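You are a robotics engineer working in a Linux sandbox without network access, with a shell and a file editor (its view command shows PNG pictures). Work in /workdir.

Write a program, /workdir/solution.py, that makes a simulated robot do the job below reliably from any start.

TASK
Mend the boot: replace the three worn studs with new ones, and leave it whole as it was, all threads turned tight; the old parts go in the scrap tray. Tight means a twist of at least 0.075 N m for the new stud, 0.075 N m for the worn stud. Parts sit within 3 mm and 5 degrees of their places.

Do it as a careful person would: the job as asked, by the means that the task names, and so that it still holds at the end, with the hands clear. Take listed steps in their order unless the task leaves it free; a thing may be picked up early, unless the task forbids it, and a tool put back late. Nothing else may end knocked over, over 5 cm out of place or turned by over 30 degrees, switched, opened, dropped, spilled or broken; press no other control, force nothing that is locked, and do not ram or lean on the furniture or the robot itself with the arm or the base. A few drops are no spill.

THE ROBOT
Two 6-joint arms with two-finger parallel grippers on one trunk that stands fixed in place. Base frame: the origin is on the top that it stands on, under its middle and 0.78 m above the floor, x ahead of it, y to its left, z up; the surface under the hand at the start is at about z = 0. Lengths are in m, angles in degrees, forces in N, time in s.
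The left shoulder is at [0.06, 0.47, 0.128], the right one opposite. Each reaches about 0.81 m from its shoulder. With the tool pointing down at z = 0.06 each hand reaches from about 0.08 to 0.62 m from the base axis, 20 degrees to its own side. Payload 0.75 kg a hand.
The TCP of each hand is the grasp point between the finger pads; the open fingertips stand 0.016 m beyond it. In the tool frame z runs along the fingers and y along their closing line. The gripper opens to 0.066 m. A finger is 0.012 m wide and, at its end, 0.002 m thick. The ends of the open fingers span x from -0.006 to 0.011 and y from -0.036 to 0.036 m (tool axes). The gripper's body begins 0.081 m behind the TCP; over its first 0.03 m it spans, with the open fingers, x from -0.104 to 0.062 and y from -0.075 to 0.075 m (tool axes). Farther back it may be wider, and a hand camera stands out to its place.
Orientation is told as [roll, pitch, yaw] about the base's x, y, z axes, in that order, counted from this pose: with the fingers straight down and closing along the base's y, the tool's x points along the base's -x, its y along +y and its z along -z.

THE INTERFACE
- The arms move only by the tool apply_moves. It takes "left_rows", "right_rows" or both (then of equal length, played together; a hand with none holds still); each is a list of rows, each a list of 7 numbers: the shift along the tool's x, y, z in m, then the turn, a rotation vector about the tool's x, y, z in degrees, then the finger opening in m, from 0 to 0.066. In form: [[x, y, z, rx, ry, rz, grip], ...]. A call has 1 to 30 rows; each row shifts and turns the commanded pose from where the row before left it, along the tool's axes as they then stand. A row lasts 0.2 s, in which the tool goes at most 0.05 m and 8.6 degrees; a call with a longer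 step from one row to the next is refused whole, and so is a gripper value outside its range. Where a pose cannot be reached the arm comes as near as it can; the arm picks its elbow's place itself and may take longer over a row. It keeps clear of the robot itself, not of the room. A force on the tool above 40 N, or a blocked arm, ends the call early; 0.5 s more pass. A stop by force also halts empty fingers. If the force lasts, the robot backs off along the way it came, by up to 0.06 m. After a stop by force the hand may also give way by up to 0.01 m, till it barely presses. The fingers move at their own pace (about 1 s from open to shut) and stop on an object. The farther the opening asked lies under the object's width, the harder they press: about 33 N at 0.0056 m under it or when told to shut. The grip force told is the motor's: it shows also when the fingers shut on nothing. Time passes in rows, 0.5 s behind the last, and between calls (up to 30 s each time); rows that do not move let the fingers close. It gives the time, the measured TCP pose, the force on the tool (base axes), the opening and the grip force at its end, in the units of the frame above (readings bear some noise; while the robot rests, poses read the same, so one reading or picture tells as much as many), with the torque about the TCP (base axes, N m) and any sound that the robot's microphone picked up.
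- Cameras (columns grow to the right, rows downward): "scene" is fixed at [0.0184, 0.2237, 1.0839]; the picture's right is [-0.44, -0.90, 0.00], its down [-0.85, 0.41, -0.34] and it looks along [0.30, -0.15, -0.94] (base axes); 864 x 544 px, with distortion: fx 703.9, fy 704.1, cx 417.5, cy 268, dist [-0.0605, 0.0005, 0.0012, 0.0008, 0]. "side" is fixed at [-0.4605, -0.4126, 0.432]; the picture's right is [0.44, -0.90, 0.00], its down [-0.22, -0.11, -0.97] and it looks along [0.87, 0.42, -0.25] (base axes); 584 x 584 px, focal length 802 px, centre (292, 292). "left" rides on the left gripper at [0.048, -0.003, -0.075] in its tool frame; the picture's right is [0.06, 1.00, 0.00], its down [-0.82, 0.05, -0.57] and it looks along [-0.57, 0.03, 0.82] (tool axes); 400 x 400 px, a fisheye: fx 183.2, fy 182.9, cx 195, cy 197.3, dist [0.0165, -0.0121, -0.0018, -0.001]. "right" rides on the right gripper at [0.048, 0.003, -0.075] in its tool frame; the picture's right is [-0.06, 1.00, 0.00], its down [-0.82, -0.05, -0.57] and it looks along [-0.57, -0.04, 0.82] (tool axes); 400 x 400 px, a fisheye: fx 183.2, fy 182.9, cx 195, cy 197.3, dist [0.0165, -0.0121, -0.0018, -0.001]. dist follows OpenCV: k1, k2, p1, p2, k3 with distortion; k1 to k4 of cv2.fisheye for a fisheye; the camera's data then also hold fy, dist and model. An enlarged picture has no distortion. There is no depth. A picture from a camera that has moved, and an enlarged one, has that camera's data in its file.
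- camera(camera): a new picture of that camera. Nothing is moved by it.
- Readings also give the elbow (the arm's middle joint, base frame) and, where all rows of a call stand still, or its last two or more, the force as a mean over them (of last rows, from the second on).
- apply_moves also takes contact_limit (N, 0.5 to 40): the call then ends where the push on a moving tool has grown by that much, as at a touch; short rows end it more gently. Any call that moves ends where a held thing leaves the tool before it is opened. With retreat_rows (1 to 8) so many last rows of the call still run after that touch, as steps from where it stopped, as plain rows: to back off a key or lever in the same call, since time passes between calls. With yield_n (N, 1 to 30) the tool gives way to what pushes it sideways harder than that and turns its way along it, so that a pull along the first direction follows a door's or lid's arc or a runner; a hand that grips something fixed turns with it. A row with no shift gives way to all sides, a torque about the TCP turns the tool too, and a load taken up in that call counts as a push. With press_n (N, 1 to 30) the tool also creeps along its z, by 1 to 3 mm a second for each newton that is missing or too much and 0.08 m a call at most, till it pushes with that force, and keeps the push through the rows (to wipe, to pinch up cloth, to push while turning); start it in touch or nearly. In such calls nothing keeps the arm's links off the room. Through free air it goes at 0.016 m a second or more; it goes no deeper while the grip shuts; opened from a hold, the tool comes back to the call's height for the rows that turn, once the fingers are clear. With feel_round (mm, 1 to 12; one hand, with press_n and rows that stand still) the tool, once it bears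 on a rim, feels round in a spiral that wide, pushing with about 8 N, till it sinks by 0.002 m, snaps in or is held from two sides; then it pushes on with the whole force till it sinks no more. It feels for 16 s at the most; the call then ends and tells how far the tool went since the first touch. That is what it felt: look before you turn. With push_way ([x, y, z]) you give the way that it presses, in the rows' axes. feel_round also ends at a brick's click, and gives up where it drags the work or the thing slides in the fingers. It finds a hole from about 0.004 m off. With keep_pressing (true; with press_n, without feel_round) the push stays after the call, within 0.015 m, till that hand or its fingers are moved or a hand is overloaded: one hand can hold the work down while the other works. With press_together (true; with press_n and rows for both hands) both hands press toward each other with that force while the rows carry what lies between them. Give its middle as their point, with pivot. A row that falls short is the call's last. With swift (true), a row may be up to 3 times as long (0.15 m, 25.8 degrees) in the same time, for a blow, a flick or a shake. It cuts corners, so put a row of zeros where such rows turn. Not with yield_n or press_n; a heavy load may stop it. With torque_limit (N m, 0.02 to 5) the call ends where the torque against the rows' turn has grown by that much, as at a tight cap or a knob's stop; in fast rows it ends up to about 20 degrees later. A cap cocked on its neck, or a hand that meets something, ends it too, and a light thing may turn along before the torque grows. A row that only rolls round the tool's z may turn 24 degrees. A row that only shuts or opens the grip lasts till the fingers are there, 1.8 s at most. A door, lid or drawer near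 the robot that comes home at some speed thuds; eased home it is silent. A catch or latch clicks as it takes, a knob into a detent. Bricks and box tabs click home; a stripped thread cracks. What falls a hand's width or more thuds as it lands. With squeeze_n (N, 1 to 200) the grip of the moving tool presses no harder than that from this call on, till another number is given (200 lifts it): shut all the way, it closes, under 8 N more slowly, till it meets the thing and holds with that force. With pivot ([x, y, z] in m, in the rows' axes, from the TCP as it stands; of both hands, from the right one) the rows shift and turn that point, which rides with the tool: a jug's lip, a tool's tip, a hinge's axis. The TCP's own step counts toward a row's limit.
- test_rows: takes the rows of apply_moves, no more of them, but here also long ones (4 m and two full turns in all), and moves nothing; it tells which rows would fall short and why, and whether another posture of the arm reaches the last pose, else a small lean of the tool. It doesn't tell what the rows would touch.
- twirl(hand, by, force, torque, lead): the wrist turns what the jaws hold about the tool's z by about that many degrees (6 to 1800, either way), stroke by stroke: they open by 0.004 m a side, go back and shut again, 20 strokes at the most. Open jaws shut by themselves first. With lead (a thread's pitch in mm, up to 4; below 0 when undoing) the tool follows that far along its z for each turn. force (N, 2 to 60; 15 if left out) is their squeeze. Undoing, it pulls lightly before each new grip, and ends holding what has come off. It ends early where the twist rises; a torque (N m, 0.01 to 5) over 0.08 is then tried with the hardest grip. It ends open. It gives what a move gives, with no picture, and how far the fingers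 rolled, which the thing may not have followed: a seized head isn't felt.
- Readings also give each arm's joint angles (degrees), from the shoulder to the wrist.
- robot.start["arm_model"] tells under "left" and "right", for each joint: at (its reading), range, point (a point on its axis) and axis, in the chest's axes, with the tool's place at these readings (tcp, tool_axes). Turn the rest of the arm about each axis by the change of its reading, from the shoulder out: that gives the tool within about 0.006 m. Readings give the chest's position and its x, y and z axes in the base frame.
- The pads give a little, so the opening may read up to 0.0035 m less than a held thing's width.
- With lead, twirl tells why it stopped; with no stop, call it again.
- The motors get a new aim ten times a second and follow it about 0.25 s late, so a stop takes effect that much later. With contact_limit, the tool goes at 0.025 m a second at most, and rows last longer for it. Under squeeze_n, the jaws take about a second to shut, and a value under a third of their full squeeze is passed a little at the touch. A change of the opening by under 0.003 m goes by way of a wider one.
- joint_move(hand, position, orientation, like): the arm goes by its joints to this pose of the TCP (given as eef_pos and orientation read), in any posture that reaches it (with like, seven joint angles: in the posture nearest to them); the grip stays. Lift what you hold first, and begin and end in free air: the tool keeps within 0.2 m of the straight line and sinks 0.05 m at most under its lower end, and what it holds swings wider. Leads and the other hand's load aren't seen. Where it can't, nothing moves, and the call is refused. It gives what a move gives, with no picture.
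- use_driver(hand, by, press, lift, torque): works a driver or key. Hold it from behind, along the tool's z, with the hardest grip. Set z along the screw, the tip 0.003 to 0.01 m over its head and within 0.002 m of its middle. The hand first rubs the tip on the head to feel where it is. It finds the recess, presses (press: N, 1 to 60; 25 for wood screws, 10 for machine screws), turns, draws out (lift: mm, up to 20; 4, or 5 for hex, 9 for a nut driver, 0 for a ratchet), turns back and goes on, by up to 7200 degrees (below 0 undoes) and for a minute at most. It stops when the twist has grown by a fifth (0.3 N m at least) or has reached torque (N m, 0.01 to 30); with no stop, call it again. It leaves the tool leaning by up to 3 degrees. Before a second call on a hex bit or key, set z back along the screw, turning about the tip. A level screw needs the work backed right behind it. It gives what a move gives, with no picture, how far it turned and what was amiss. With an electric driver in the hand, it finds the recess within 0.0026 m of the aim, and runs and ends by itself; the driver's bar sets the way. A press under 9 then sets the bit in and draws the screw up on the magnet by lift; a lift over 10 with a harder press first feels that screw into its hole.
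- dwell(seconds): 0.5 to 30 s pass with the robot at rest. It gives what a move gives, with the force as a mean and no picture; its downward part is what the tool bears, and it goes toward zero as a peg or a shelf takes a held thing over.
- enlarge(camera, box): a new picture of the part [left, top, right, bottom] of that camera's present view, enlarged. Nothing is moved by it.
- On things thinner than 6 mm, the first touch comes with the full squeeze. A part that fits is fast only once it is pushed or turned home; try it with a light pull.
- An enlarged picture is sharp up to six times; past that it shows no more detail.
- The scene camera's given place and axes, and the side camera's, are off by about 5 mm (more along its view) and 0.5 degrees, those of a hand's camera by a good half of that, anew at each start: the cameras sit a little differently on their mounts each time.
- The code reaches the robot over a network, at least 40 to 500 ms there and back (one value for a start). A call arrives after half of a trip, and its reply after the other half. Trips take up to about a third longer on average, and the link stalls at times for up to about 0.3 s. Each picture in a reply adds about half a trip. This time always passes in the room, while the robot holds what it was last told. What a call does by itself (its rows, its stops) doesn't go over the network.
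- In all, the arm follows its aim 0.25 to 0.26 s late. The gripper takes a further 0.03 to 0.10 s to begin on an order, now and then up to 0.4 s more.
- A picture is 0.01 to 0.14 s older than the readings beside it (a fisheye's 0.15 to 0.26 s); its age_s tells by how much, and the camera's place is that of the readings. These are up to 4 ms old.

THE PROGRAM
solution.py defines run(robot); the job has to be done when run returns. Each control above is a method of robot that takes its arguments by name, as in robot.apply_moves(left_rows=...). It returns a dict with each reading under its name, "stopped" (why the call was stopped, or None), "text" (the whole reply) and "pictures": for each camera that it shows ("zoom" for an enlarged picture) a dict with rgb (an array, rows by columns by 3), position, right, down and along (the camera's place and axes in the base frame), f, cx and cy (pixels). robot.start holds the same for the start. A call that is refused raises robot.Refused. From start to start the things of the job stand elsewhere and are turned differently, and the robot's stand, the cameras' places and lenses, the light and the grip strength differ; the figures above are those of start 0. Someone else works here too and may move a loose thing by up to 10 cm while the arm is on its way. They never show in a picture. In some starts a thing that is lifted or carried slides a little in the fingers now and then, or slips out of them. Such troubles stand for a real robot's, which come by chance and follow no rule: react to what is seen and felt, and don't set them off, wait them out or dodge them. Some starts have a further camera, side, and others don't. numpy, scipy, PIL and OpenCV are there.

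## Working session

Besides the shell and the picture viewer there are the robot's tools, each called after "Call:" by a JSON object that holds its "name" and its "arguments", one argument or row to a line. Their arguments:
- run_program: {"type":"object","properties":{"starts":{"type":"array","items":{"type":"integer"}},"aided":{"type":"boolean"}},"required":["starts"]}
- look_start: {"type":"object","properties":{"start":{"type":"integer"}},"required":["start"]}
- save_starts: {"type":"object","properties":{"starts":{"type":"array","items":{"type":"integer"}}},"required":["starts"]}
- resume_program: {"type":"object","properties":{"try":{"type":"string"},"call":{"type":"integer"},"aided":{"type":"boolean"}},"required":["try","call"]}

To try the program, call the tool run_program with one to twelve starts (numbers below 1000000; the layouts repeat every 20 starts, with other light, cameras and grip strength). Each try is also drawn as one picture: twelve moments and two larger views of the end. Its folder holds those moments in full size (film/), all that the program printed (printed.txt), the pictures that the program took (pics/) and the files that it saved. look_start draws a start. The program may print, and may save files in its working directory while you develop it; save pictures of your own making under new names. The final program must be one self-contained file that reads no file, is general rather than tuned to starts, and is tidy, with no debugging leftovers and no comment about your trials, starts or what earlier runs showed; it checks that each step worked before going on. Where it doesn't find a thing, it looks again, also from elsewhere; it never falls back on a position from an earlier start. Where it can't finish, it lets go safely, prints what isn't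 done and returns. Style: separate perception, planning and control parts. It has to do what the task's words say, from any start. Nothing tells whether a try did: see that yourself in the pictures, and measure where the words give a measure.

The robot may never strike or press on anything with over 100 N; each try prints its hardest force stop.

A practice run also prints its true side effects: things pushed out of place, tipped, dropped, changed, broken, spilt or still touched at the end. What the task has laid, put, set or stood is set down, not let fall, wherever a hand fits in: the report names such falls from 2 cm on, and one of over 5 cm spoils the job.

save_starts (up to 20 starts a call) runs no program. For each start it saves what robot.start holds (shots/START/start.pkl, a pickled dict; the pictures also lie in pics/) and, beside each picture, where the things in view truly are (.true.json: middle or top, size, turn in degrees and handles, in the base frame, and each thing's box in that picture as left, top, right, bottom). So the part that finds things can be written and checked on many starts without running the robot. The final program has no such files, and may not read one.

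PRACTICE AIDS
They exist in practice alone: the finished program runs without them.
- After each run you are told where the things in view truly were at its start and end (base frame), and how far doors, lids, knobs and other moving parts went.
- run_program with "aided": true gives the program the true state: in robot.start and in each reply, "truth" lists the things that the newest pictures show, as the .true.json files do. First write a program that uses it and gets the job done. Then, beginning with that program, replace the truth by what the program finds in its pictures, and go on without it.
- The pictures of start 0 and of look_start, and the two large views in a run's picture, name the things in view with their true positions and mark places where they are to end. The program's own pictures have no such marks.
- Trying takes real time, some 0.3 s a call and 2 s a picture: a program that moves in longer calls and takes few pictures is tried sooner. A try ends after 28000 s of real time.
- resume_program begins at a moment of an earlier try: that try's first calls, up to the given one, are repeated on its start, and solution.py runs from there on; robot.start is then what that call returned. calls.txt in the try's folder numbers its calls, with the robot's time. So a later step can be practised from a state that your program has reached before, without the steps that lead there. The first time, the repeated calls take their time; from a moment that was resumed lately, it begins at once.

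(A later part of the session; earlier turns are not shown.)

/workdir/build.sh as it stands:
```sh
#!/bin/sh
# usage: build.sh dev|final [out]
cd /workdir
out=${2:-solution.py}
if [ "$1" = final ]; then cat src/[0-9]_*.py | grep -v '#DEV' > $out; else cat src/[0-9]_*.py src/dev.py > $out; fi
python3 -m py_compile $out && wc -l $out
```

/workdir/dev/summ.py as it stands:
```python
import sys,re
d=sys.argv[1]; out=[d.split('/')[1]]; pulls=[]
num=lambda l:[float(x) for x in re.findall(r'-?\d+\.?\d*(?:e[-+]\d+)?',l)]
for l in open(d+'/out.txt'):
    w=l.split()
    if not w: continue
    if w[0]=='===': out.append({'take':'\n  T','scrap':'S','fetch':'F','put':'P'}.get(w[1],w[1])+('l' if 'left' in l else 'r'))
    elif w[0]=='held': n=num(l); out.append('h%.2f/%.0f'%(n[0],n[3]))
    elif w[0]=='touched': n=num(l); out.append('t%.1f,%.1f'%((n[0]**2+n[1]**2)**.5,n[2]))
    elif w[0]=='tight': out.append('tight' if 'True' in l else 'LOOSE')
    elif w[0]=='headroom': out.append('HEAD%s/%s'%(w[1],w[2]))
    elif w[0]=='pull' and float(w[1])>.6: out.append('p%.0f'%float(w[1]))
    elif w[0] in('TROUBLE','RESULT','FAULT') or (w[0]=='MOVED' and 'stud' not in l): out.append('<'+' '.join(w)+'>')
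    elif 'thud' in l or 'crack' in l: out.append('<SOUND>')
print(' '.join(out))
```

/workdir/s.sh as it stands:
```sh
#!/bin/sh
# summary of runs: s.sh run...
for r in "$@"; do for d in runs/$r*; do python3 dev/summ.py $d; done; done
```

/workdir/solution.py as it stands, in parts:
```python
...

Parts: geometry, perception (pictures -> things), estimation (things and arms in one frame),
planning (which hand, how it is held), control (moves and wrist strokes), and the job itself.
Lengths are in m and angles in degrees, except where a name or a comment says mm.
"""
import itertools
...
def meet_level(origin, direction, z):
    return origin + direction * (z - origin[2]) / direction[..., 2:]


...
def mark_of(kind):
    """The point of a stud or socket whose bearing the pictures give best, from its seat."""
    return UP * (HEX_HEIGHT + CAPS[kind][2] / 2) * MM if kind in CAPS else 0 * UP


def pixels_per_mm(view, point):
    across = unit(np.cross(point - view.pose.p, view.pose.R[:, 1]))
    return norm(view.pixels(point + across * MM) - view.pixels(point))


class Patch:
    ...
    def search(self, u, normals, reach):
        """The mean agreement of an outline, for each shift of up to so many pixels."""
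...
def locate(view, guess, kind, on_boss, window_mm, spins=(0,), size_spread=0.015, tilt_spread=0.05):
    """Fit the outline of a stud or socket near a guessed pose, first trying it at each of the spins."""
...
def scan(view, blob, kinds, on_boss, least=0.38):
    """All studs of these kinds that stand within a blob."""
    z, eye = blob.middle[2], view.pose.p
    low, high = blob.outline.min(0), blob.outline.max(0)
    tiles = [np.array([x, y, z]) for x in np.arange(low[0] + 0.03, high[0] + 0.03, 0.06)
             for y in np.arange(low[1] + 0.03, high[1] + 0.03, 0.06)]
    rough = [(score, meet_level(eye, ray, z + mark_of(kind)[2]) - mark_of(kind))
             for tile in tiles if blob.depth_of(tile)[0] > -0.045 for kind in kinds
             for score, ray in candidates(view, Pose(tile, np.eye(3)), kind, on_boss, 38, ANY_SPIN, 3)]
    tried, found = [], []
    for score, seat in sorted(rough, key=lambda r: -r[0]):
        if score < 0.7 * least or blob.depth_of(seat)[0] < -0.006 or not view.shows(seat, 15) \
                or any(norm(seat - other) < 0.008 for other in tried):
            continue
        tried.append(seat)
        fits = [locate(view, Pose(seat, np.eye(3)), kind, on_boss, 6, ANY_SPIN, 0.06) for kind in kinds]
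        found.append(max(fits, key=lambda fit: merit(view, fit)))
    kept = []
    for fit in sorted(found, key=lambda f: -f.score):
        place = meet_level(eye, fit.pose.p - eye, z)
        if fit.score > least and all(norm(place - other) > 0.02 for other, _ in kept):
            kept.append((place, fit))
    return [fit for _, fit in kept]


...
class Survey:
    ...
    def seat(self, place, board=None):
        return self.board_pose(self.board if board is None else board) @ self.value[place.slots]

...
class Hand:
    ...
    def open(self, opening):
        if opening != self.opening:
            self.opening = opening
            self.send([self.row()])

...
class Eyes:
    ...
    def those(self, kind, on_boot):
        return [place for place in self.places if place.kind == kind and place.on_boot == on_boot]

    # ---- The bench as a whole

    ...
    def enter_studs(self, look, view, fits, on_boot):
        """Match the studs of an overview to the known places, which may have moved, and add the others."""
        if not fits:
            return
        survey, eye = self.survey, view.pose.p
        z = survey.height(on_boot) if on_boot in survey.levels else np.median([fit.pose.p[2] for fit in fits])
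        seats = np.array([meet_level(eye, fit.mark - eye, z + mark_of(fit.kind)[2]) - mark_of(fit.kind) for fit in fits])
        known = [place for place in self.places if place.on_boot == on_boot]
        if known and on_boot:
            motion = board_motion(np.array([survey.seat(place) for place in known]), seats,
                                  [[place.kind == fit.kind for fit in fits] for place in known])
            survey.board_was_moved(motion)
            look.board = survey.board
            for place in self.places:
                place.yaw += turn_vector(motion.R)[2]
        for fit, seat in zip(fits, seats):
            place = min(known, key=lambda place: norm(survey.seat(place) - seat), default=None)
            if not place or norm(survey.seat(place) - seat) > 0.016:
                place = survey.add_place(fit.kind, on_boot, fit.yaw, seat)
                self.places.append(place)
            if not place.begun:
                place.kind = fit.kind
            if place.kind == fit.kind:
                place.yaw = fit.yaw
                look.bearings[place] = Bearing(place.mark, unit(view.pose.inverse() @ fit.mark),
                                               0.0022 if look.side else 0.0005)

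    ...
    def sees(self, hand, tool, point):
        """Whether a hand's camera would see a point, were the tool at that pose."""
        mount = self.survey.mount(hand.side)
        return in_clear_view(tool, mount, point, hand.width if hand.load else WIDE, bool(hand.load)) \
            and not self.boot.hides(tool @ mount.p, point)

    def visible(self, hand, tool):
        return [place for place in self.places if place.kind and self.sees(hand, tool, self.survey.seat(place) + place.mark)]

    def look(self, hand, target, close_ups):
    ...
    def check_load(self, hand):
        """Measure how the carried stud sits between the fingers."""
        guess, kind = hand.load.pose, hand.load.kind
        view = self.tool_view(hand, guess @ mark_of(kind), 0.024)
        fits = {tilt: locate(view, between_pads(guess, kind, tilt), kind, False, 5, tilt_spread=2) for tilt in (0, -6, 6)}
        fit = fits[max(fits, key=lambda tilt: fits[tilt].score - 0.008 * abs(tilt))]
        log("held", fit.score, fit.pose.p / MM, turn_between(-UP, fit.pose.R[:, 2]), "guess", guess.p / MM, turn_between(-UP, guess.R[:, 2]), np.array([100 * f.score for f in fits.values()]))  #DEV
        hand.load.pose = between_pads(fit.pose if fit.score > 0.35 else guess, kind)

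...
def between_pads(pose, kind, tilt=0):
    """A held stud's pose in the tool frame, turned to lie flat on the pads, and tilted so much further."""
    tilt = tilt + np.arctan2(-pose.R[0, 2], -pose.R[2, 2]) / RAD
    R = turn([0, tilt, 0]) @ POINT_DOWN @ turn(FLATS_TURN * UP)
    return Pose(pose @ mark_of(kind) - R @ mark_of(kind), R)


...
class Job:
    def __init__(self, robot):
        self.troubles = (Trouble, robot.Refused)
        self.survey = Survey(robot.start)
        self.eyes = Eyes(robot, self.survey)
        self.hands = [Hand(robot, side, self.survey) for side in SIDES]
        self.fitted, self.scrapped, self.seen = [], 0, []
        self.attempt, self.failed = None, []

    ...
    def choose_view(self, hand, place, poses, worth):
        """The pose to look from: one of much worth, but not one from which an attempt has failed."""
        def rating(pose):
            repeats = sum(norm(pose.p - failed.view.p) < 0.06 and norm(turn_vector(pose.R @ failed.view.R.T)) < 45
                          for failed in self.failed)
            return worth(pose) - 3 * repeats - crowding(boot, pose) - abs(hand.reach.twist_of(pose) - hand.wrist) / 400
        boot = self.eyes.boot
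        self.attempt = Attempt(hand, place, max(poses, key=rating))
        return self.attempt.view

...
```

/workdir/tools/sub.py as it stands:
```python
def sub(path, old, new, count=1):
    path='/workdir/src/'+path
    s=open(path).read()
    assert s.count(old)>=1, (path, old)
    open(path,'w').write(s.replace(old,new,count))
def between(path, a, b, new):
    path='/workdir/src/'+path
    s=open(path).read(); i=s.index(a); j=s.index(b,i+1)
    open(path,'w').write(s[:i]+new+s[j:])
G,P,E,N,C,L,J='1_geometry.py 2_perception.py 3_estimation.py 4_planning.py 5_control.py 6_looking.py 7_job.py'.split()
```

Call:
{"name": "run_program", "arguments": {
  "starts": [1,906,910,916,919,923],
  "aided": true
}}

```text
start 1: the program ran to its end; ended at 1129 s after 573 calls; force stops 0; side effects: none; picture: runs/031_start1/film.png
truly, at the start (base frame, m): new stud middle [0.405, 0.135, 0.148], turned 180.0 degrees; new stud middle [0.255, 0.19, 0.032], turned 180.0 degrees; new stud middle [0.255, 0.143, 0.032], turned 180.0 degrees; new stud middle [0.35, 0.009, 0.148], turned 180.0 degrees; new stud middle [0.412, -0.051, 0.148], turned 180.0 degrees; new stud middle [0.255, 0.096, 0.032], turned 180.0 degrees; worn stud middle [0.36, 0.135, 0.145], turned 180.0 degrees; worn stud middle [0.414, 0.009, 0.145], turned 180.0 degrees; worn stud middle [0.352, -0.051, 0.145], turned 180.0 degrees; scrap tray top [0.268, -0.09, 0.016], turned 180.0 degrees; black football boot middle [0.383, 0.029, 0.078], turned 180.0 degrees; scrap tray middle [0.268, -0.09, 0.023], turned 180.0 degrees; iron last middle [0.33, 0.03, 0.051], turned 180.0 degrees; sponge middle [0.29, 0.4, 0.016]; spray bottle trigger middle [0.616, 0.362, 0.225], turned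 to -0.0 degrees (shut 0.0, open 20.0); loafer middle [0.36, -0.32, 0.042], turned 0.0 degrees
truly, at the end (base frame, m): new stud middle [0.405, 0.135, 0.148], turned 180.0 degrees; new stud middle [0.414, 0.009, 0.148], turned -137.0 degrees; new stud middle [0.36, 0.135, 0.148], turned 107.0 degrees; new stud middle [0.35, 0.009, 0.148], turned 180.0 degrees; new stud middle [0.412, -0.051, 0.148], turned 180.0 degrees; new stud middle [0.352, -0.051, 0.148], turned -151.0 degrees; worn stud middle [0.263, -0.062, 0.026], turned 110.0 degrees; worn stud middle [0.261, -0.084, 0.024], turned 130.0 degrees; worn stud middle [0.259, -0.118, 0.026], turned -62.0 degrees; scrap tray top [0.268, -0.09, 0.016], turned 180.0 degrees; loafer middle [0.36, -0.44, 0.042], turned 0.0 degrees; sponge middle [0.29, 0.4, 0.016]; loafer middle [0.36, -0.32, 0.042], turned 0.0 degrees; nail brush middle [0.45, 0.4, 0.017], turned 10.0 degrees; microfibre cloth middle [0.37, 0.67, 0.006]; water jug middle [0.635, 0.52, 0.09], turned -70.0 degrees
truly, parts that move: spray bottle trigger turns from 0 (shut) to 20 (open) degrees: -0 at the start, -0 to -0 on the way, -0 at the end; right drawer of the bench slides from 0 (shut) to 360 (open) mm: 0 at the start, 0 to 0 on the way, 0 at the end
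The boot is mended.

start 906: the program ran to its end; ended at 1003 s after 555 calls; force stops 0; side effects: none; picture: runs/031_start906/film.png
truly, at the start (base frame, m): new stud middle [0.405, 0.035, 0.148], turned 180.0 degrees; new stud middle [0.255, 0.09, 0.032], turned 180.0 degrees; new stud middle [0.255, 0.043, 0.032], turned 180.0 degrees; new stud middle [0.35, -0.091, 0.148], turned 180.0 degrees; new stud middle [0.412, -0.151, 0.148], turned 180.0 degrees; new stud middle [0.255, -0.004, 0.032], turned 180.0 degrees; worn stud middle [0.36, 0.035, 0.145], turned 180.0 degrees; worn stud middle [0.414, -0.091, 0.145], turned 180.0 degrees; worn stud middle [0.352, -0.151, 0.145], turned 180.0 degrees; scrap tray top [0.268, -0.19, 0.016], turned 180.0 degrees; black football boot middle [0.383, -0.071, 0.078], turned 180.0 degrees; scrap tray middle [0.268, -0.19, 0.023], turned 180.0 degrees; iron last middle [0.33, -0.07, 0.051], turned 180.0 degrees; microfibre cloth middle [0.37, 0.57, 0.006]; sponge middle [0.29, 0.3, 0.016]; loafer middle [0.36, -0.42, 0.042], turned 0.0 degrees
truly, at the end (base frame, m): new stud middle [0.405, 0.035, 0.148], turned 180.0 degrees; new stud middle [0.36, 0.035, 0.148], turned -155.0 degrees; new stud middle [0.352, -0.151, 0.148], turned -112.0 degrees; new stud middle [0.35, -0.091, 0.148], turned 180.0 degrees; new stud middle [0.412, -0.151, 0.148], turned 180.0 degrees; new stud middle [0.414, -0.091, 0.148], turned -158.0 degrees; worn stud middle [0.282, -0.167, 0.024], turned 28.0 degrees; worn stud middle [0.259, -0.19, 0.026], turned -65.0 degrees; worn stud middle [0.257, -0.219, 0.026], turned -66.0 degrees; scrap tray top [0.268, -0.19, 0.016], turned 180.0 degrees; loafer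 middle [0.36, -0.42, 0.042], turned 0.0 degrees; loafer middle [0.36, -0.54, 0.042], turned 0.0 degrees; microfibre cloth middle [0.37, 0.57, 0.006]; sponge middle [0.29, 0.3, 0.016]; nail brush middle [0.45, 0.3, 0.017], turned 10.0 degrees; spray bottle trigger middle [0.616, 0.262, 0.225], turned to -0.0 degrees (shut 0.0, open 20.0)
truly, parts that move: spray bottle trigger turns from 0 (shut) to 20 (open) degrees: -0 at the start, -0 to -0 on the way, -0 at the end
The boot is mended.

start 910: the program ran to its end; ended at 1006 s after 550 calls; force stops 0; side effects: none; picture: runs/031_start910/film.png
truly, at the start (base frame, m): new stud middle [0.405, 0.085, 0.148], turned 180.0 degrees; new stud middle [0.255, 0.14, 0.032], turned 180.0 degrees; new stud middle [0.255, 0.093, 0.032], turned 180.0 degrees; new stud middle [0.35, -0.041, 0.148], turned 180.0 degrees; new stud middle [0.412, -0.101, 0.148], turned 180.0 degrees; new stud middle [0.255, 0.046, 0.032], turned 180.0 degrees; worn stud middle [0.36, 0.085, 0.145], turned 180.0 degrees; worn stud middle [0.414, -0.041, 0.145], turned 180.0 degrees; worn stud middle [0.352, -0.101, 0.145], turned 180.0 degrees; scrap tray top [0.268, -0.14, 0.016], turned 180.0 degrees; black football boot middle [0.383, -0.021, 0.078], turned 180.0 degrees; scrap tray middle [0.268, -0.14, 0.023], turned 180.0 degrees; iron last middle [0.33, -0.02, 0.051], turned 180.0 degrees; sponge middle [0.29, 0.35, 0.016]; loafer middle [0.36, -0.37, 0.042], turned 0.0 degrees; spray bottle trigger middle [0.616, 0.312, 0.225], turned to -0.0 degrees (shut 0.0, open 20.0)
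truly, at the end (base frame, m): new stud middle [0.405, 0.085, 0.148], turned -180.0 degrees; new stud middle [0.36, 0.085, 0.148], turned -137.0 degrees; new stud middle [0.414, -0.041, 0.148], turned -170.0 degrees; new stud middle [0.35, -0.041, 0.148], turned 180.0 degrees; new stud middle [0.412, -0.101, 0.148], turned 180.0 degrees; new stud middle [0.352, -0.101, 0.148], turned -154.0 degrees; worn stud middle [0.252, -0.117, 0.024], turned -107.0 degrees; worn stud middle [0.269, -0.138, 0.026], turned -62.0 degrees; worn stud middle [0.258, -0.168, 0.026], turned -64.0 degrees; scrap tray top [0.268, -0.14, 0.016], turned 180.0 degrees; loafer middle [0.36, -0.49, 0.042], turned 0.0 degrees; loafer middle [0.36, -0.37, 0.042], turned 0.0 degrees; sponge middle [0.29, 0.35, 0.016]; nail brush middle [0.45, 0.35, 0.017], turned 10.0 degrees; microfibre cloth middle [0.37, 0.62, 0.006]; water jug middle [0.635, 0.47, 0.09], turned -70.0 degrees
truly, parts that move: spray bottle trigger turns from 0 (shut) to 20 (open) degrees: -0 at the start, -0 to -0 on the way, -0 at the end
The boot is mended.

start 916: the program ran to its end; ended at 1090 s after 538 calls; force stops 0; side effects: none; picture: runs/031_start916/film.png
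truly, at the start (base frame, m): new stud middle [0.405, 0.235, 0.148], turned 180.0 degrees; new stud middle [0.255, 0.29, 0.032], turned 180.0 degrees; new stud middle [0.255, 0.243, 0.032], turned 180.0 degrees; new stud middle [0.35, 0.109, 0.148], turned 180.0 degrees; new stud middle [0.412, 0.049, 0.148], turned 180.0 degrees; new stud middle [0.255, 0.196, 0.032], turned 180.0 degrees; worn stud middle [0.36, 0.235, 0.145], turned 180.0 degrees; worn stud middle [0.414, 0.109, 0.145], turned 180.0 degrees; worn stud middle [0.352, 0.049, 0.145], turned 180.0 degrees; scrap tray top [0.268, 0.01, 0.016], turned 180.0 degrees; black football boot middle [0.383, 0.129, 0.078], turned 180.0 degrees; loafer middle [0.36, -0.34, 0.042], turned 0.0 degrees; sponge middle [0.29, 0.5, 0.016]; iron last middle [0.33, 0.13, 0.051], turned 180.0 degrees; spray bottle trigger middle [0.616, 0.463, 0.225], turned to -0.0 degrees (shut 0.0, open 20.0); loafer middle [0.36, -0.22, 0.042], turned 0.0 degrees
truly, at the end (base frame, m): new stud middle [0.405, 0.235, 0.148], turned -180.0 degrees; new stud middle [0.352, 0.049, 0.148], turned -156.0 degrees; new stud middle [0.36, 0.235, 0.148], turned 102.0 degrees; new stud middle [0.35, 0.109, 0.148], turned 180.0 degrees; new stud middle [0.412, 0.049, 0.148], turned 180.0 degrees; new stud middle [0.414, 0.109, 0.148], turned 109.0 degrees; worn stud middle [0.261, 0.039, 0.026], turned -35.0 degrees; worn stud middle [0.259, -0.001, 0.026], turned 113.0 degrees; worn stud middle [0.279, -0.021, 0.026], turned 54.0 degrees; scrap tray top [0.268, 0.009, 0.016], turned -180.0 degrees; sponge middle [0.29, 0.5, 0.016]; loafer middle [0.36, -0.34, 0.042], turned 0.0 degrees; spray bottle trigger middle [0.616, 0.463,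 0.225], turned to -0.0 degrees (shut 0.0, open 20.0); nail brush middle [0.45, 0.5, 0.017], turned 10.0 degrees; loafer middle [0.36, -0.22, 0.042], turned 0.0 degrees; black football boot middle [0.384, 0.129, 0.078], turned 180.0 degrees
truly, parts that move: spray bottle trigger turns from 0 (shut) to 20 (open) degrees: -0 at the start, -0 to -0 on the way, -0 at the end; right drawer of the bench slides from 0 (shut) to 360 (open) mm: 0 at the start, 0 to 0 on the way, 0 at the end
The boot is mended.

start 919: the program ran to its end; ended at 1163 s after 561 calls; force stops 0; side effects: none; picture: runs/031_start919/film.png
truly, at the start (base frame, m): new stud middle [0.405, 0.185, 0.148], turned 180.0 degrees; new stud middle [0.255, 0.24, 0.032], turned 180.0 degrees; new stud middle [0.255, 0.193, 0.032], turned 180.0 degrees; new stud middle [0.35, 0.059, 0.148], turned 180.0 degrees; new stud middle [0.412, -0.001, 0.148], turned 180.0 degrees; new stud middle [0.255, 0.146, 0.032], turned 180.0 degrees; worn stud middle [0.36, 0.185, 0.145], turned 180.0 degrees; worn stud middle [0.414, 0.059, 0.145], turned 180.0 degrees; worn stud middle [0.352, -0.001, 0.145], turned 180.0 degrees; scrap tray top [0.268, -0.04, 0.016], turned 180.0 degrees; black football boot middle [0.383, 0.079, 0.078], turned 180.0 degrees; loafer middle [0.36, -0.39, 0.042], turned 0.0 degrees; iron last middle [0.33, 0.08, 0.051], turned 180.0 degrees; loafer middle [0.36, -0.27, 0.042], turned 0.0 degrees; sponge middle [0.29, 0.45, 0.016]; scrap tray middle [0.268, -0.04, 0.023], turned 180.0 degrees
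truly, at the end (base frame, m): new stud middle [0.404, 0.185, 0.148], turned -180.0 degrees; new stud middle [0.359, 0.185, 0.148], turned -144.0 degrees; new stud middle [0.352, -0.001, 0.148], turned 88.0 degrees; new stud middle [0.35, 0.059, 0.148], turned -180.0 degrees; new stud middle [0.412, -0.001, 0.148], turned -180.0 degrees; new stud middle [0.414, 0.059, 0.148], turned 90.0 degrees; worn stud middle [0.252, -0.019, 0.024], turned -30.0 degrees; worn stud middle [0.257, -0.05, 0.026], turned 110.0 degrees; worn stud middle [0.268, -0.08, 0.024], turned -47.0 degrees; scrap tray top [0.267, -0.042, 0.016], turned 180.0 degrees; sponge middle [0.29, 0.45, 0.016]; loafer middle [0.36, -0.39, 0.042], turned 0.0 degrees; spray bottle trigger middle [0.616, 0.413, 0.225], turned to -0.0 degrees (shut 0.0, open 20.0); nail brush middle [0.45, 0.45, 0.017], turned 10.0 degrees; loafer middle [0.36, -0.27, 0.042], turned 0.0 degrees; microfibre cloth middle [0.37, 0.72, 0.006]
truly, parts that move: spray bottle trigger turns from 0 (shut) to 20 (open) degrees: -0 at the start, -0 to -0 on the way, -0 at the end; middle drawer of the bench slides from 0 (shut) to 360 (open) mm: 0 at the start, 0 to 0 on the way, 0 at the end
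The boot is mended.

start 923: the program ran to its end; ended at 1023 s after 576 calls; force stops 0; side effects: none; picture: runs/031_start923/film.png
truly, at the start (base frame, m): new stud middle [0.405, 0.135, 0.148], turned 180.0 degrees; new stud middle [0.255, 0.19, 0.032], turned 180.0 degrees; new stud middle [0.255, 0.143, 0.032], turned 180.0 degrees; new stud middle [0.35, 0.009, 0.148], turned 180.0 degrees; new stud middle [0.412, -0.051, 0.148], turned 180.0 degrees; new stud middle [0.255, 0.096, 0.032], turned 180.0 degrees; worn stud middle [0.36, 0.135, 0.145], turned 180.0 degrees; worn stud middle [0.414, 0.009, 0.145], turned 180.0 degrees; worn stud middle [0.352, -0.051, 0.145], turned 180.0 degrees; scrap tray top [0.268, -0.09, 0.016], turned 180.0 degrees; black football boot middle [0.383, 0.029, 0.078], turned 180.0 degrees; scrap tray middle [0.268, -0.09, 0.023], turned 180.0 degrees; iron last middle [0.33, 0.03, 0.051], turned 180.0 degrees; spray bottle trigger middle [0.616, 0.363, 0.225], turned to -0.0 degrees (shut 0.0, open 20.0); sponge middle [0.29, 0.4, 0.016]; loafer middle [0.36, -0.32, 0.042], turned 0.0 degrees
truly, at the end (base frame, m): new stud middle [0.405, 0.135, 0.148], turned -180.0 degrees; new stud middle [0.36, 0.135, 0.148], turned -133.0 degrees; new stud middle [0.414, 0.01, 0.148], turned 89.0 degrees; new stud middle [0.35, 0.009, 0.148], turned -180.0 degrees; new stud middle [0.412, -0.05, 0.148], turned -180.0 degrees; new stud middle [0.352, -0.051, 0.148], turned -150.0 degrees; worn stud middle [0.259, -0.057, 0.026], turned 51.0 degrees; worn stud middle [0.271, -0.082, 0.024], turned 134.0 degrees; worn stud middle [0.259, -0.119, 0.026], turned -60.0 degrees; scrap tray top [0.268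, -0.089, 0.016], turned -180.0 degrees; loafer middle [0.36, -0.44, 0.042], turned 0.0 degrees; sponge middle [0.29, 0.4, 0.016]; loafer middle [0.36, -0.32, 0.042], turned 0.0 degrees; nail brush middle [0.45, 0.4, 0.017], turned 10.0 degrees; microfibre cloth middle [0.37, 0.67, 0.006]; water jug middle [0.635, 0.52, 0.09], turned -70.0 degrees
truly, parts that move: spray bottle trigger turns from 0 (shut) to 20 (open) degrees: -0 at the start, -0 to -0 on the way, -0 at the end; middle drawer of the bench slides from 0 (shut) to 360 (open) mm: 0 at the start, 0 to 0 on the way, 0 at the end
The boot is mended.
```

```bash
cd /workdir && sh s.sh 031; for d in runs/031_*; do echo $d; grep "scrap spots" $d/out.txt | sed 's/ *scrap spots//' | tr '\n' ' '; echo; done
```

```text
031_start1 <FAULT ('blind',)> 
  Tl p5 Sl Fl Pl h0.60/19 h0.60/19 t0.8,-0.6 tight 
  Tr p5 Sr Fr Pr h0.54/20 h0.55/22 t1.2,-1.5 tight 
  Tl p7 Sl Fl Pl h0.65/21 h0.65/22 t0.4,-2.4 tight <RESULT []>
031_start906 <FAULT ()> 
  Tr p1 p6 Sr Fr Pr h0.58/18 h0.59/17 t0.9,0.0 t0.8,-0.5 tight 
  Tr p4 Sr Fr Pr h0.57/19 h0.58/20 t0.7,-1.6 tight 
  Tl p5 Sl Fl Pl h0.54/21 h0.56/22 t0.6,-1.7 tight <RESULT []>
031_start910 <FAULT ()> 
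  Tr p1 p8 Sr Fr Pr h0.56/20 h0.58/20 t0.1,-0.9 tight 
  Tl p2 p5 Sl Fl Pl h0.62/18 h0.57/18 t0.7,-0.7 tight 
  Tr p5 Sr Fr Pr h0.59/19 h0.56/19 t0.4,-1.0 tight <RESULT []>
031_start916 <FAULT ()> 
  Tl p2 p3 p5 Sl Fl Pl h0.56/18 h0.59/18 t1.0,-0.2 t1.1,-0.4 t0.0,-0.8 tight 
  Tl p4 Sl Fl Pl h0.59/18 h0.59/18 t0.0,-0.6 tight 
  Tl p3 p6 Sl Fl Pl h0.55/20 h0.52/20 t0.2,-1.4 tight <RESULT []>
031_start919 <FAULT ()> 
  Tl p1 p4 Sl Fl Pl h0.55/19 h0.56/22 t0.5,0.4 tight 
  Tl p5 Sl Fl Pl h0.57/19 h0.58/20 t0.6,-1.5 tight 
  Tr p3 p6 Sr Fl Pl h0.53/19 h0.55/19 t0.5,-1.5 tight <RESULT []>
031_start923 <FAULT ()> 
  Tl p3 p4 Sl Fl Pl h0.59/18 h0.56/19 t0.8,-0.2 tight 
  Tr p6 Sr Fr Pr h0.52/20 h0.57/22 t1.4,-3.0 tight 
  Tl p7 Sl Fl Pl h0.66/19 h0.67/20 t0.3,0.1 HEAD2.06/19.9 tight <RESULT []>
runs/031_start1
 [0.027]  [0.017]  [0.068, 0.017]  [0.076]  [0.083, 0.073]  [0.07, 0.064]  [0.058, 0.052, 0.039]  [0.057, 0.026]  [0.065, 0.057, 0.05] 
runs/031_start906
 []  [0.018, 0.017]  [0.075, 0.016]  [0.079, 0.016]  [0.079, 0.069]  [0.068, 0.065]  [0.084, 0.068, 0.061]  [0.094, 0.076, 0.072] 
runs/031_start910
 []  [0.015]  [0.074, 0.016]  [0.061]  [0.067, 0.066]  [0.073, 0.072]  [0.077, 0.069, 0.063]  [0.076, 0.07, 0.066] 
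runs/031_start916
 [0.016]  [0.017]  [0.075, 0.016, 0.015]  [0.073, 0.02]  [0.074, 0.068]  [0.07, 0.063, 0.018]  [0.072, 0.05, 0.047, 0.015]  [0.084, 0.078, 0.072, 0.02] 
runs/031_start919
 [0.017]  [0.018]  [0.062, 0.016]  [0.054]  [0.065, 0.061, 0.018]  [0.071, 0.062]  [0.07, 0.068, 0.063]  [0.056, 0.054, 0.051, 0.016] 
runs/031_start923
 [0.021]  [0.017, 0.016]  [0.061, 0.016]  [0.081, 0.018]  [0.081, 0.081]  [0.067, 0.061]  [0.068, 0.067, 0.059]  [0.083, 0.08, 0.069] 
```

```bash
cd /workdir && sh build.sh final && python3 - <<'E'
import ast,re,collections,builtins
s=open('solution.py').read(); t=ast.parse(s)
print('long',[(i+1,len(l)) for i,l in enumerate(s.split('\n')) if len(l)>120])
words=collections.Counter(re.findall(r'[A-Za-z_]\w*',re.sub(r'#.*','',re.sub(r'""".*?"""','',s,flags=re.S))))
names=set()
for n in ast.walk(t):
    if isinstance(n,(ast.FunctionDef,ast.ClassDef)): names.add(n.name)
    if isinstance(n,ast.Name) and isinstance(n.ctx,ast.Store): names.add(n.id)
    if isinstance(n,ast.Attribute) and isinstance(n.ctx,ast.Store): names.add(n.attr)
    if isinstance(n,ast.arg): names.add(n.arg)
    if isinstance(n,ast.alias): names.add(n.asname or n.name)
print('used once',[n for n in names if words[n]<2])
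print('undefined',{n.id for n in ast.walk(t) if isinstance(n,ast.Name) and n.id not in names and not hasattr(builtins,n.id)})
for f in ast.walk(t):
    if isinstance(f,ast.FunctionDef):
        st={n.id for n in ast.walk(f) if isinstance(n,ast.Name) and isinstance(n.ctx,ast.Store)}|{a.arg for a in f.args.args}
        ld={n.id for n in ast.walk(f) if isinstance(n,ast.Name) and isinstance(n.ctx,ast.Load)}
        u=st-ld-{'_','self'}
        if u: print('unused local',f.name,u)
at=collections.Counter(n.attr for n in ast.walk(t) if isinstance(n,ast.Attribute) and isinstance(n.ctx,ast.Load))
print('attrs never read',{n.attr for n in ast.walk(t) if isinstance(n,ast.Attribute) and isinstance(n.ctx,ast.Store) and not at[n.attr]})
print([l for l in s.split('\n') if re.search(r'truth|DEV|debug|open\(.*["\']|trial|\bruns?\b',l)])
E
tail -5 solution.py; grep -n "^# [A-Z].*$" solution.py | head -40
```

```text
1856 solution.py
long [(1343, 121), (1373, 125), (1444, 122)]
used once ['__matmul__']
undefined {'trouble'}
attrs never read set()
['# Edges of the left or right finger, from its pad: the tip, and the two that run back from it.', '        """Near 1 where a clear edge has this normal, below 0 where one runs across it."""', '    def run(self):', 'def run(robot):', '    Job(robot).run()']
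        return tight


def run(robot):
    Job(robot).run()
17:# Geometry
103:# Perception
106:# The parts, in mm. A stud's origin lies on its axis, on the face that seats.
110:# Edges of the left or right finger, from its pad: the tip, and the two that run back from it.
113:# Colours, by the logarithms of red over green and of green over blue.
117:# Colour, and the ranges of width and length.
536:# Estimation
848:# Planning
851:# A hand is placed by its pinch (the point on its axis between the ends of the pads), the way
862:# Blocks that stand out of the gripper, as x, y and z ranges in the tool frame.
1009:# Control
1265:# Looking: takes the pictures and feeds the survey
1489:# The job
1497:# Where a thread is sought, from its seen place.
```

```bash
cd /workdir && PYTHONPATH=tools python3 - <<'E'
from sub import *
sub(L, """        seats = np.array([meet_level(eye, fit.mark - eye, z + mark_of(fit.kind)[2]) - mark_of(fit.kind) for fit in fits])
""", """        seats = np.array([seat_on_ray(eye, fit.mark - eye, fit.kind, z) for fit in fits])
""")
sub(P, "def pixels_per_mm(view, point):", '''def seat_on_ray(eye, ray, kind, z):
    """Where a stud is seated at the height z, if its mark is seen in that direction."""
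    return meet_level(eye, ray, z + mark_of(kind)[2]) - mark_of(kind)


def pixels_per_mm(view, point):''')
sub(P, "(score, meet_level(eye, ray, z + mark_of(kind)[2]) - mark_of(kind))", "(score, seat_on_ray(eye, ray, kind, z))")
sub(L, """        return [place for place in self.places if place.kind and self.sees(hand, tool, self.survey.seat(place) + place.mark)]
""", """        return [place for place in self.places
                if place.kind and self.sees(hand, tool, self.survey.seat(place) + place.mark)]
""")
sub(L, """        fits = {tilt: locate(view, between_pads(guess, kind, tilt), kind, False, 5, tilt_spread=2) for tilt in (0, -6, 6)}
""", """        fits = {tilt: locate(view, between_pads(guess, kind, tilt), kind, False, 5, tilt_spread=2)
                for tilt in (0, -6, 6)}
""")
sub(G, """Parts: geometry, perception (pictures -> things), estimation (things and arms in one frame),
planning (which hand, how it is held), control (moves and wrist strokes), and the job itself.
""", """Parts: geometry, perception (pictures -> things), estimation (things and arms in one frame),
planning (how a hand is placed), control (moves and wrist strokes), looking (which pictures are
taken), and the job itself.
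""")
sub(J, "        self.troubles = (Trouble, robot.Refused)\n", "        self.troubles = (Trouble, robot.Refused, ValueError)        # the last: a fit without a solution\n")
sub(J, '''"""The pose to look from: one of much worth, but not one from which an attempt has failed."""''', '''"""The pose to look from: one that shows much, but not one from which an attempt has failed."""''')
E
sh build.sh final && awk 'length>120' solution.py; grep -n "#" solution.py | grep -v "# ====\|# ----" | cut -c1-170; sed -n '/^class Job/,/def choose_worn/p' solution.py
```

```text
1864 solution.py
18:# Geometry
24:POINT_DOWN = np.diag([-1.0, 1.0, -1.0])     # the tool's axes at orientation zero
104:# Perception
107:# The parts, in mm. A stud's origin lies on its axis, on the face that seats.
109:CAPS = {"new": (7.8, 5.3, 7.8), "worn": (7.75, 6.8, 2.0)}      # lower radius, upper radius, height
111:# Edges of the left or right finger, from its pad: the tip, and the two that run back from it.
114:# Colours, by the logarithms of red over green and of green over blue.
118:# Colour, and the ranges of width and length.
330:        self.eye, self.scale = view.pose.p, scale                 # scale: pixels per mm
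336:        self.grain = scale / pixels_per_mm(view, point)           # size of a picture's pixel here
409:    pose: Pose          # of the seat, at the distance that the outline's size gives
439:    state = np.r_[shift, np.zeros(4)]           # shift in the patch, growth, turn about its own axes
542:# Estimation
546:JOINTS = [0, 1, 3, 4, 5, 6]                 # the joints that move, among the seven that are read
547:FINGERTIPS = 0.0165                         # how far they stand beyond the TCP
548:THREAD = 360 * SHANK_LENGTH / PITCH         # the angle from a thread's first catch to its seat
549:BENCH = np.array([0.35, 0.0, 0.0])          # the middle of what both hands can reach
550:ROUGH_LEVELS = {True: 0.138, False: 0.025}  # heights at which seats on the boot and in the rack are first sought
590:            joints[2] = max(joints[2], 15)      # the elbow is never quite straight
608:    slack: float = 0.0          # the angle by which its stud is undone
609:    begun: bool = False         # work on it has begun and is not finished
627:    ray: np.ndarray             # in the camera's axes
634:    side: str                   # a hand, or None for the scene camera
637:    own: np.ndarray             # slots of the error that this look has to itself
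638:    board: np.ndarray           # slots of the board's shift at its time
800:            for _ in range(5):          # bearings that fit badly count less and less
854:# Planning
857:# A hand is placed by its pinch (the point on its axis between the ends of the pads), the way
858:# it points, and its twist (its roll from the arm's own plane; a rising twist tightens).
859:PINCH = 0.015                   # the pinch, from the TCP
860:PINCH_HEIGHT = 0.005            # where it takes a stud on the boot, above the stud's seat
861:PICK_HEIGHT = 0.0035            # the same for a stud in the rack
862:HOVER = 0.07                    # height above the boot's seats at which a hand looks and travels
865:FLATS_TURN = 30                 # the pads lie flat on a stud this far round from its outline's yaw
866:MOST_LEAN = 16                  # beyond this a hand turns a stud badly
867:ELBOW_MARGIN = 0.020            # the wrist stays so far inside the arm's span
868:# Blocks that stand out of the gripper, as x, y and z ranges in the tool frame.
983:            askew = abs(np.arcsin(pose.R[2, 1]) / RAD)        # the pads should be level across
1015:# Control
1018:WIDE, ASIDE, AJAR, SHUT = 0.066, 0.033, 0.025, 0.0          # finger openings; at ASIDE they pass round a stud
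1019:ON_CAP, ON_FLATS, ON_CORNERS = 0.0145, 0.0168, 0.0181       # the widest openings read on these parts of a stud
1020:FIRM, HARDEST = 20, 200                     # squeeze in N
1021:STROKE_END = 150                            # the wrist rolls between these readings, either way
1023:FRICTION_BAND = np.array([0.2, 0.85, 0.25, 0.2, 0.25, 0])   # how far each joint trails its command
1024:LEFT_ALONE = np.array([0.3, np.inf, 0, 0, 0, 0])            # errors of a joint that the others make up for
1025:TOUCH = 3.5                                 # the force in N that tells a touch from friction
1026:STALL = 0.0085                              # the lag that does so
1027:FLEX = 0.0006                               # how far the arm gives, unread, at a light touch
1034:    pose: Pose          # in the tool's frame
1051:        self.aim = self.joints              # the joint angles that the command stands for
1052:        self.headroom = 0.0                 # how much higher than the pictures say the fingers must go
1271:# Looking: takes the pictures and feeds the survey
1281:        self.in_tray = 0            # the studs that the last view of the tray showed
1497:# The job
1501:TORQUE = 0.16                   # well over what counts as tight
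1502:CLOSE = 0.032                   # height over its goal from which a hand takes its last look
1503:MOST_STROKES = 24               # for one stud; about nine are needed
1504:ROUNDS = 10                     # how often the bench may be looked over afresh
1505:# Where a thread is sought, from its seen place.
1519:        self.troubles = (Trouble, robot.Refused, ValueError)        # the last: a fit without a solution
1749:            if -100 < THREAD - place.slack - stroke < 150:      # never let go where the thread is about to end
1854:        if not hand.on_flats:           # the twist may be that of a finger on the boss
class Job:
    def __init__(self, robot):
        self.troubles = (Trouble, robot.Refused, ValueError)        # the last: a fit without a solution
        self.survey = Survey(robot.start)
        self.eyes = Eyes(robot, self.survey)
        self.hands = [Hand(robot, side, self.survey) for side in SIDES]
        self.fitted, self.scrapped, self.seen = [], 0, []
        self.attempt, self.failed = None, []

    # ---- The whole

    def run(self):
        for _ in range(ROUNDS):
            try:
                self.look_over_bench()
                if not self.do_next_step():
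                    break
                while self.do_next_step():
                    pass
            except self.troubles as trouble:
                print("Looking over the bench again:", trouble)
                if self.attempt:
                    self.failed.append(self.attempt)
                self.attempt = None
                self.for_each_hand(self.back_off)
        self.for_each_hand(self.let_go)
        self.for_each_hand(self.park)
        print("Not done: " + "; ".join(self.left_undone()) if self.left_undone() else "The boot is mended.")

    def left_undone(self):
        confirmed = sum(place in self.seen for place in self.fitted)
        counts = {"new studs are not in the boot and tight": STUD_COUNT - len(self.fitted),
                  "tightened studs were not seen in place afterwards": len(self.fitted) - confirmed,
                  "worn studs were not seen in the tray": STUD_COUNT - min(self.scrapped, self.eyes.in_tray)}
        return [f"{count} {text}" for text, count in counts.items() if count > 0]

    def for_each_hand(self, action):
        for hand in self.hands:
            try:
                action(hand)
            except self.troubles as trouble:
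                print(f"With the {hand.side} hand:", trouble)

    def back_off(self, hand):
        hand.aim = hand.joints
        if hand.holding and not hand.load:
            hand.open(ASIDE)
        hand.rise(self.travel_height)

    def let_go(self, hand):
        """Set down what a hand still carries: a worn stud in the tray, a new one where it came from."""
        if hand.load and hand.load.kind == "worn":
            self.set_down(hand, self.eyes.outline("tray").middle)
        elif hand.load:
            self.set_down(hand, self.survey.seat(hand.load.source))

    def park(self, hand):
        point = level(hand.chain.shoulder + [0.24, 0, 0], 0.315)
        if norm(hand.pinch - point) > 0.04:
            hand.travel(hand.reach.stance(point), 0.27)

    @property
    def travel_height(self):
        known = any(look.side and look.bearings for look in self.survey.looks)
        return self.survey.height(True) + (HOVER if known else 1.5 * HOVER)

    # ---- Choosing what to do

    @property
    def waiting(self):
        """The places of the boot that still need a new stud."""
        return self.eyes.those("socket", True) + self.eyes.those("worn", True)

    @property
    def all_found(self):
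        """Whether the overviews account for everything that the job needs or has done."""
        eyes = self.eyes
        begun = sum(place.begun for place in eyes.those("new", True))
        spares = len(eyes.those("new", False)) + sum(hand.load.kind == "new" for hand in self.hands if hand.load)
        return all([len(eyes.things) == len(THINGS), len(self.waiting) + begun + len(self.fitted) >= STUD_COUNT,
                    spares >= len(self.waiting), set(self.fitted) <= set(self.seen), eyes.in_tray >= self.scrapped])

    def look_over_bench(self):
        """Map the bench by the scene camera; if something is missing, also by the hands' cameras."""
        for hand in self.hands:
            self.park(hand)
        self.seen = self.eyes.map_bench()
        for hand, twist in itertools.product(self.hands, (0, 90)):
            if self.all_found:
                return
            self.clear_way_for(hand)
            middle = self.eyes.outline("sole").middle if "sole" in self.eyes.things else BENCH
            hand.travel(hand.reach.stance(level(middle - 0.12 * hand.reach.outward(middle), 0.28), twist), 0.27)
            self.seen += self.eyes.map_bench(hand)

    def clear_way_for(self, hand):
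        for other in self.hands:
            if other is not hand:
                self.park(other)

    def setbacks(self, hand, place):
        """A cost that grows with each failure of this hand at this place."""
        return 5 * sum(failed.hand is hand and failed.place is place for failed in self.failed)

    def cost(self, hand, place):
        return effort(hand.reach, self.survey.seat(place)) + self.setbacks(hand, place)

    def do_next_step(self):
        """Do what is due; gives whether there was anything."""
        carrier = next((hand for hand in self.hands if hand.load), None)
        sockets = self.eyes.those("socket", True)
        loose = [place for place in self.eyes.those("new", True) if place.begun]
        spares = self.eyes.those("new", False)
        if carrier and carrier.load.kind == "worn":
            self.scrap(carrier)
        elif carrier and sockets:
            self.put_in(carrier, sockets[0])
        elif loose:
            hand = min(self.hands, key=lambda hand: self.cost(hand, loose[0]))
            self.take_hold_on_boot(hand, loose[0])
            self.screw_home(hand, loose[0])
        elif sockets and spares:
            self.fetch(*self.choose_spare(sockets[0], spares), sockets[0])
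        elif self.waiting and spares:
            self.take_out(*self.choose_worn())
        else:
            return False
        return True

    def choose_worn(self):
```

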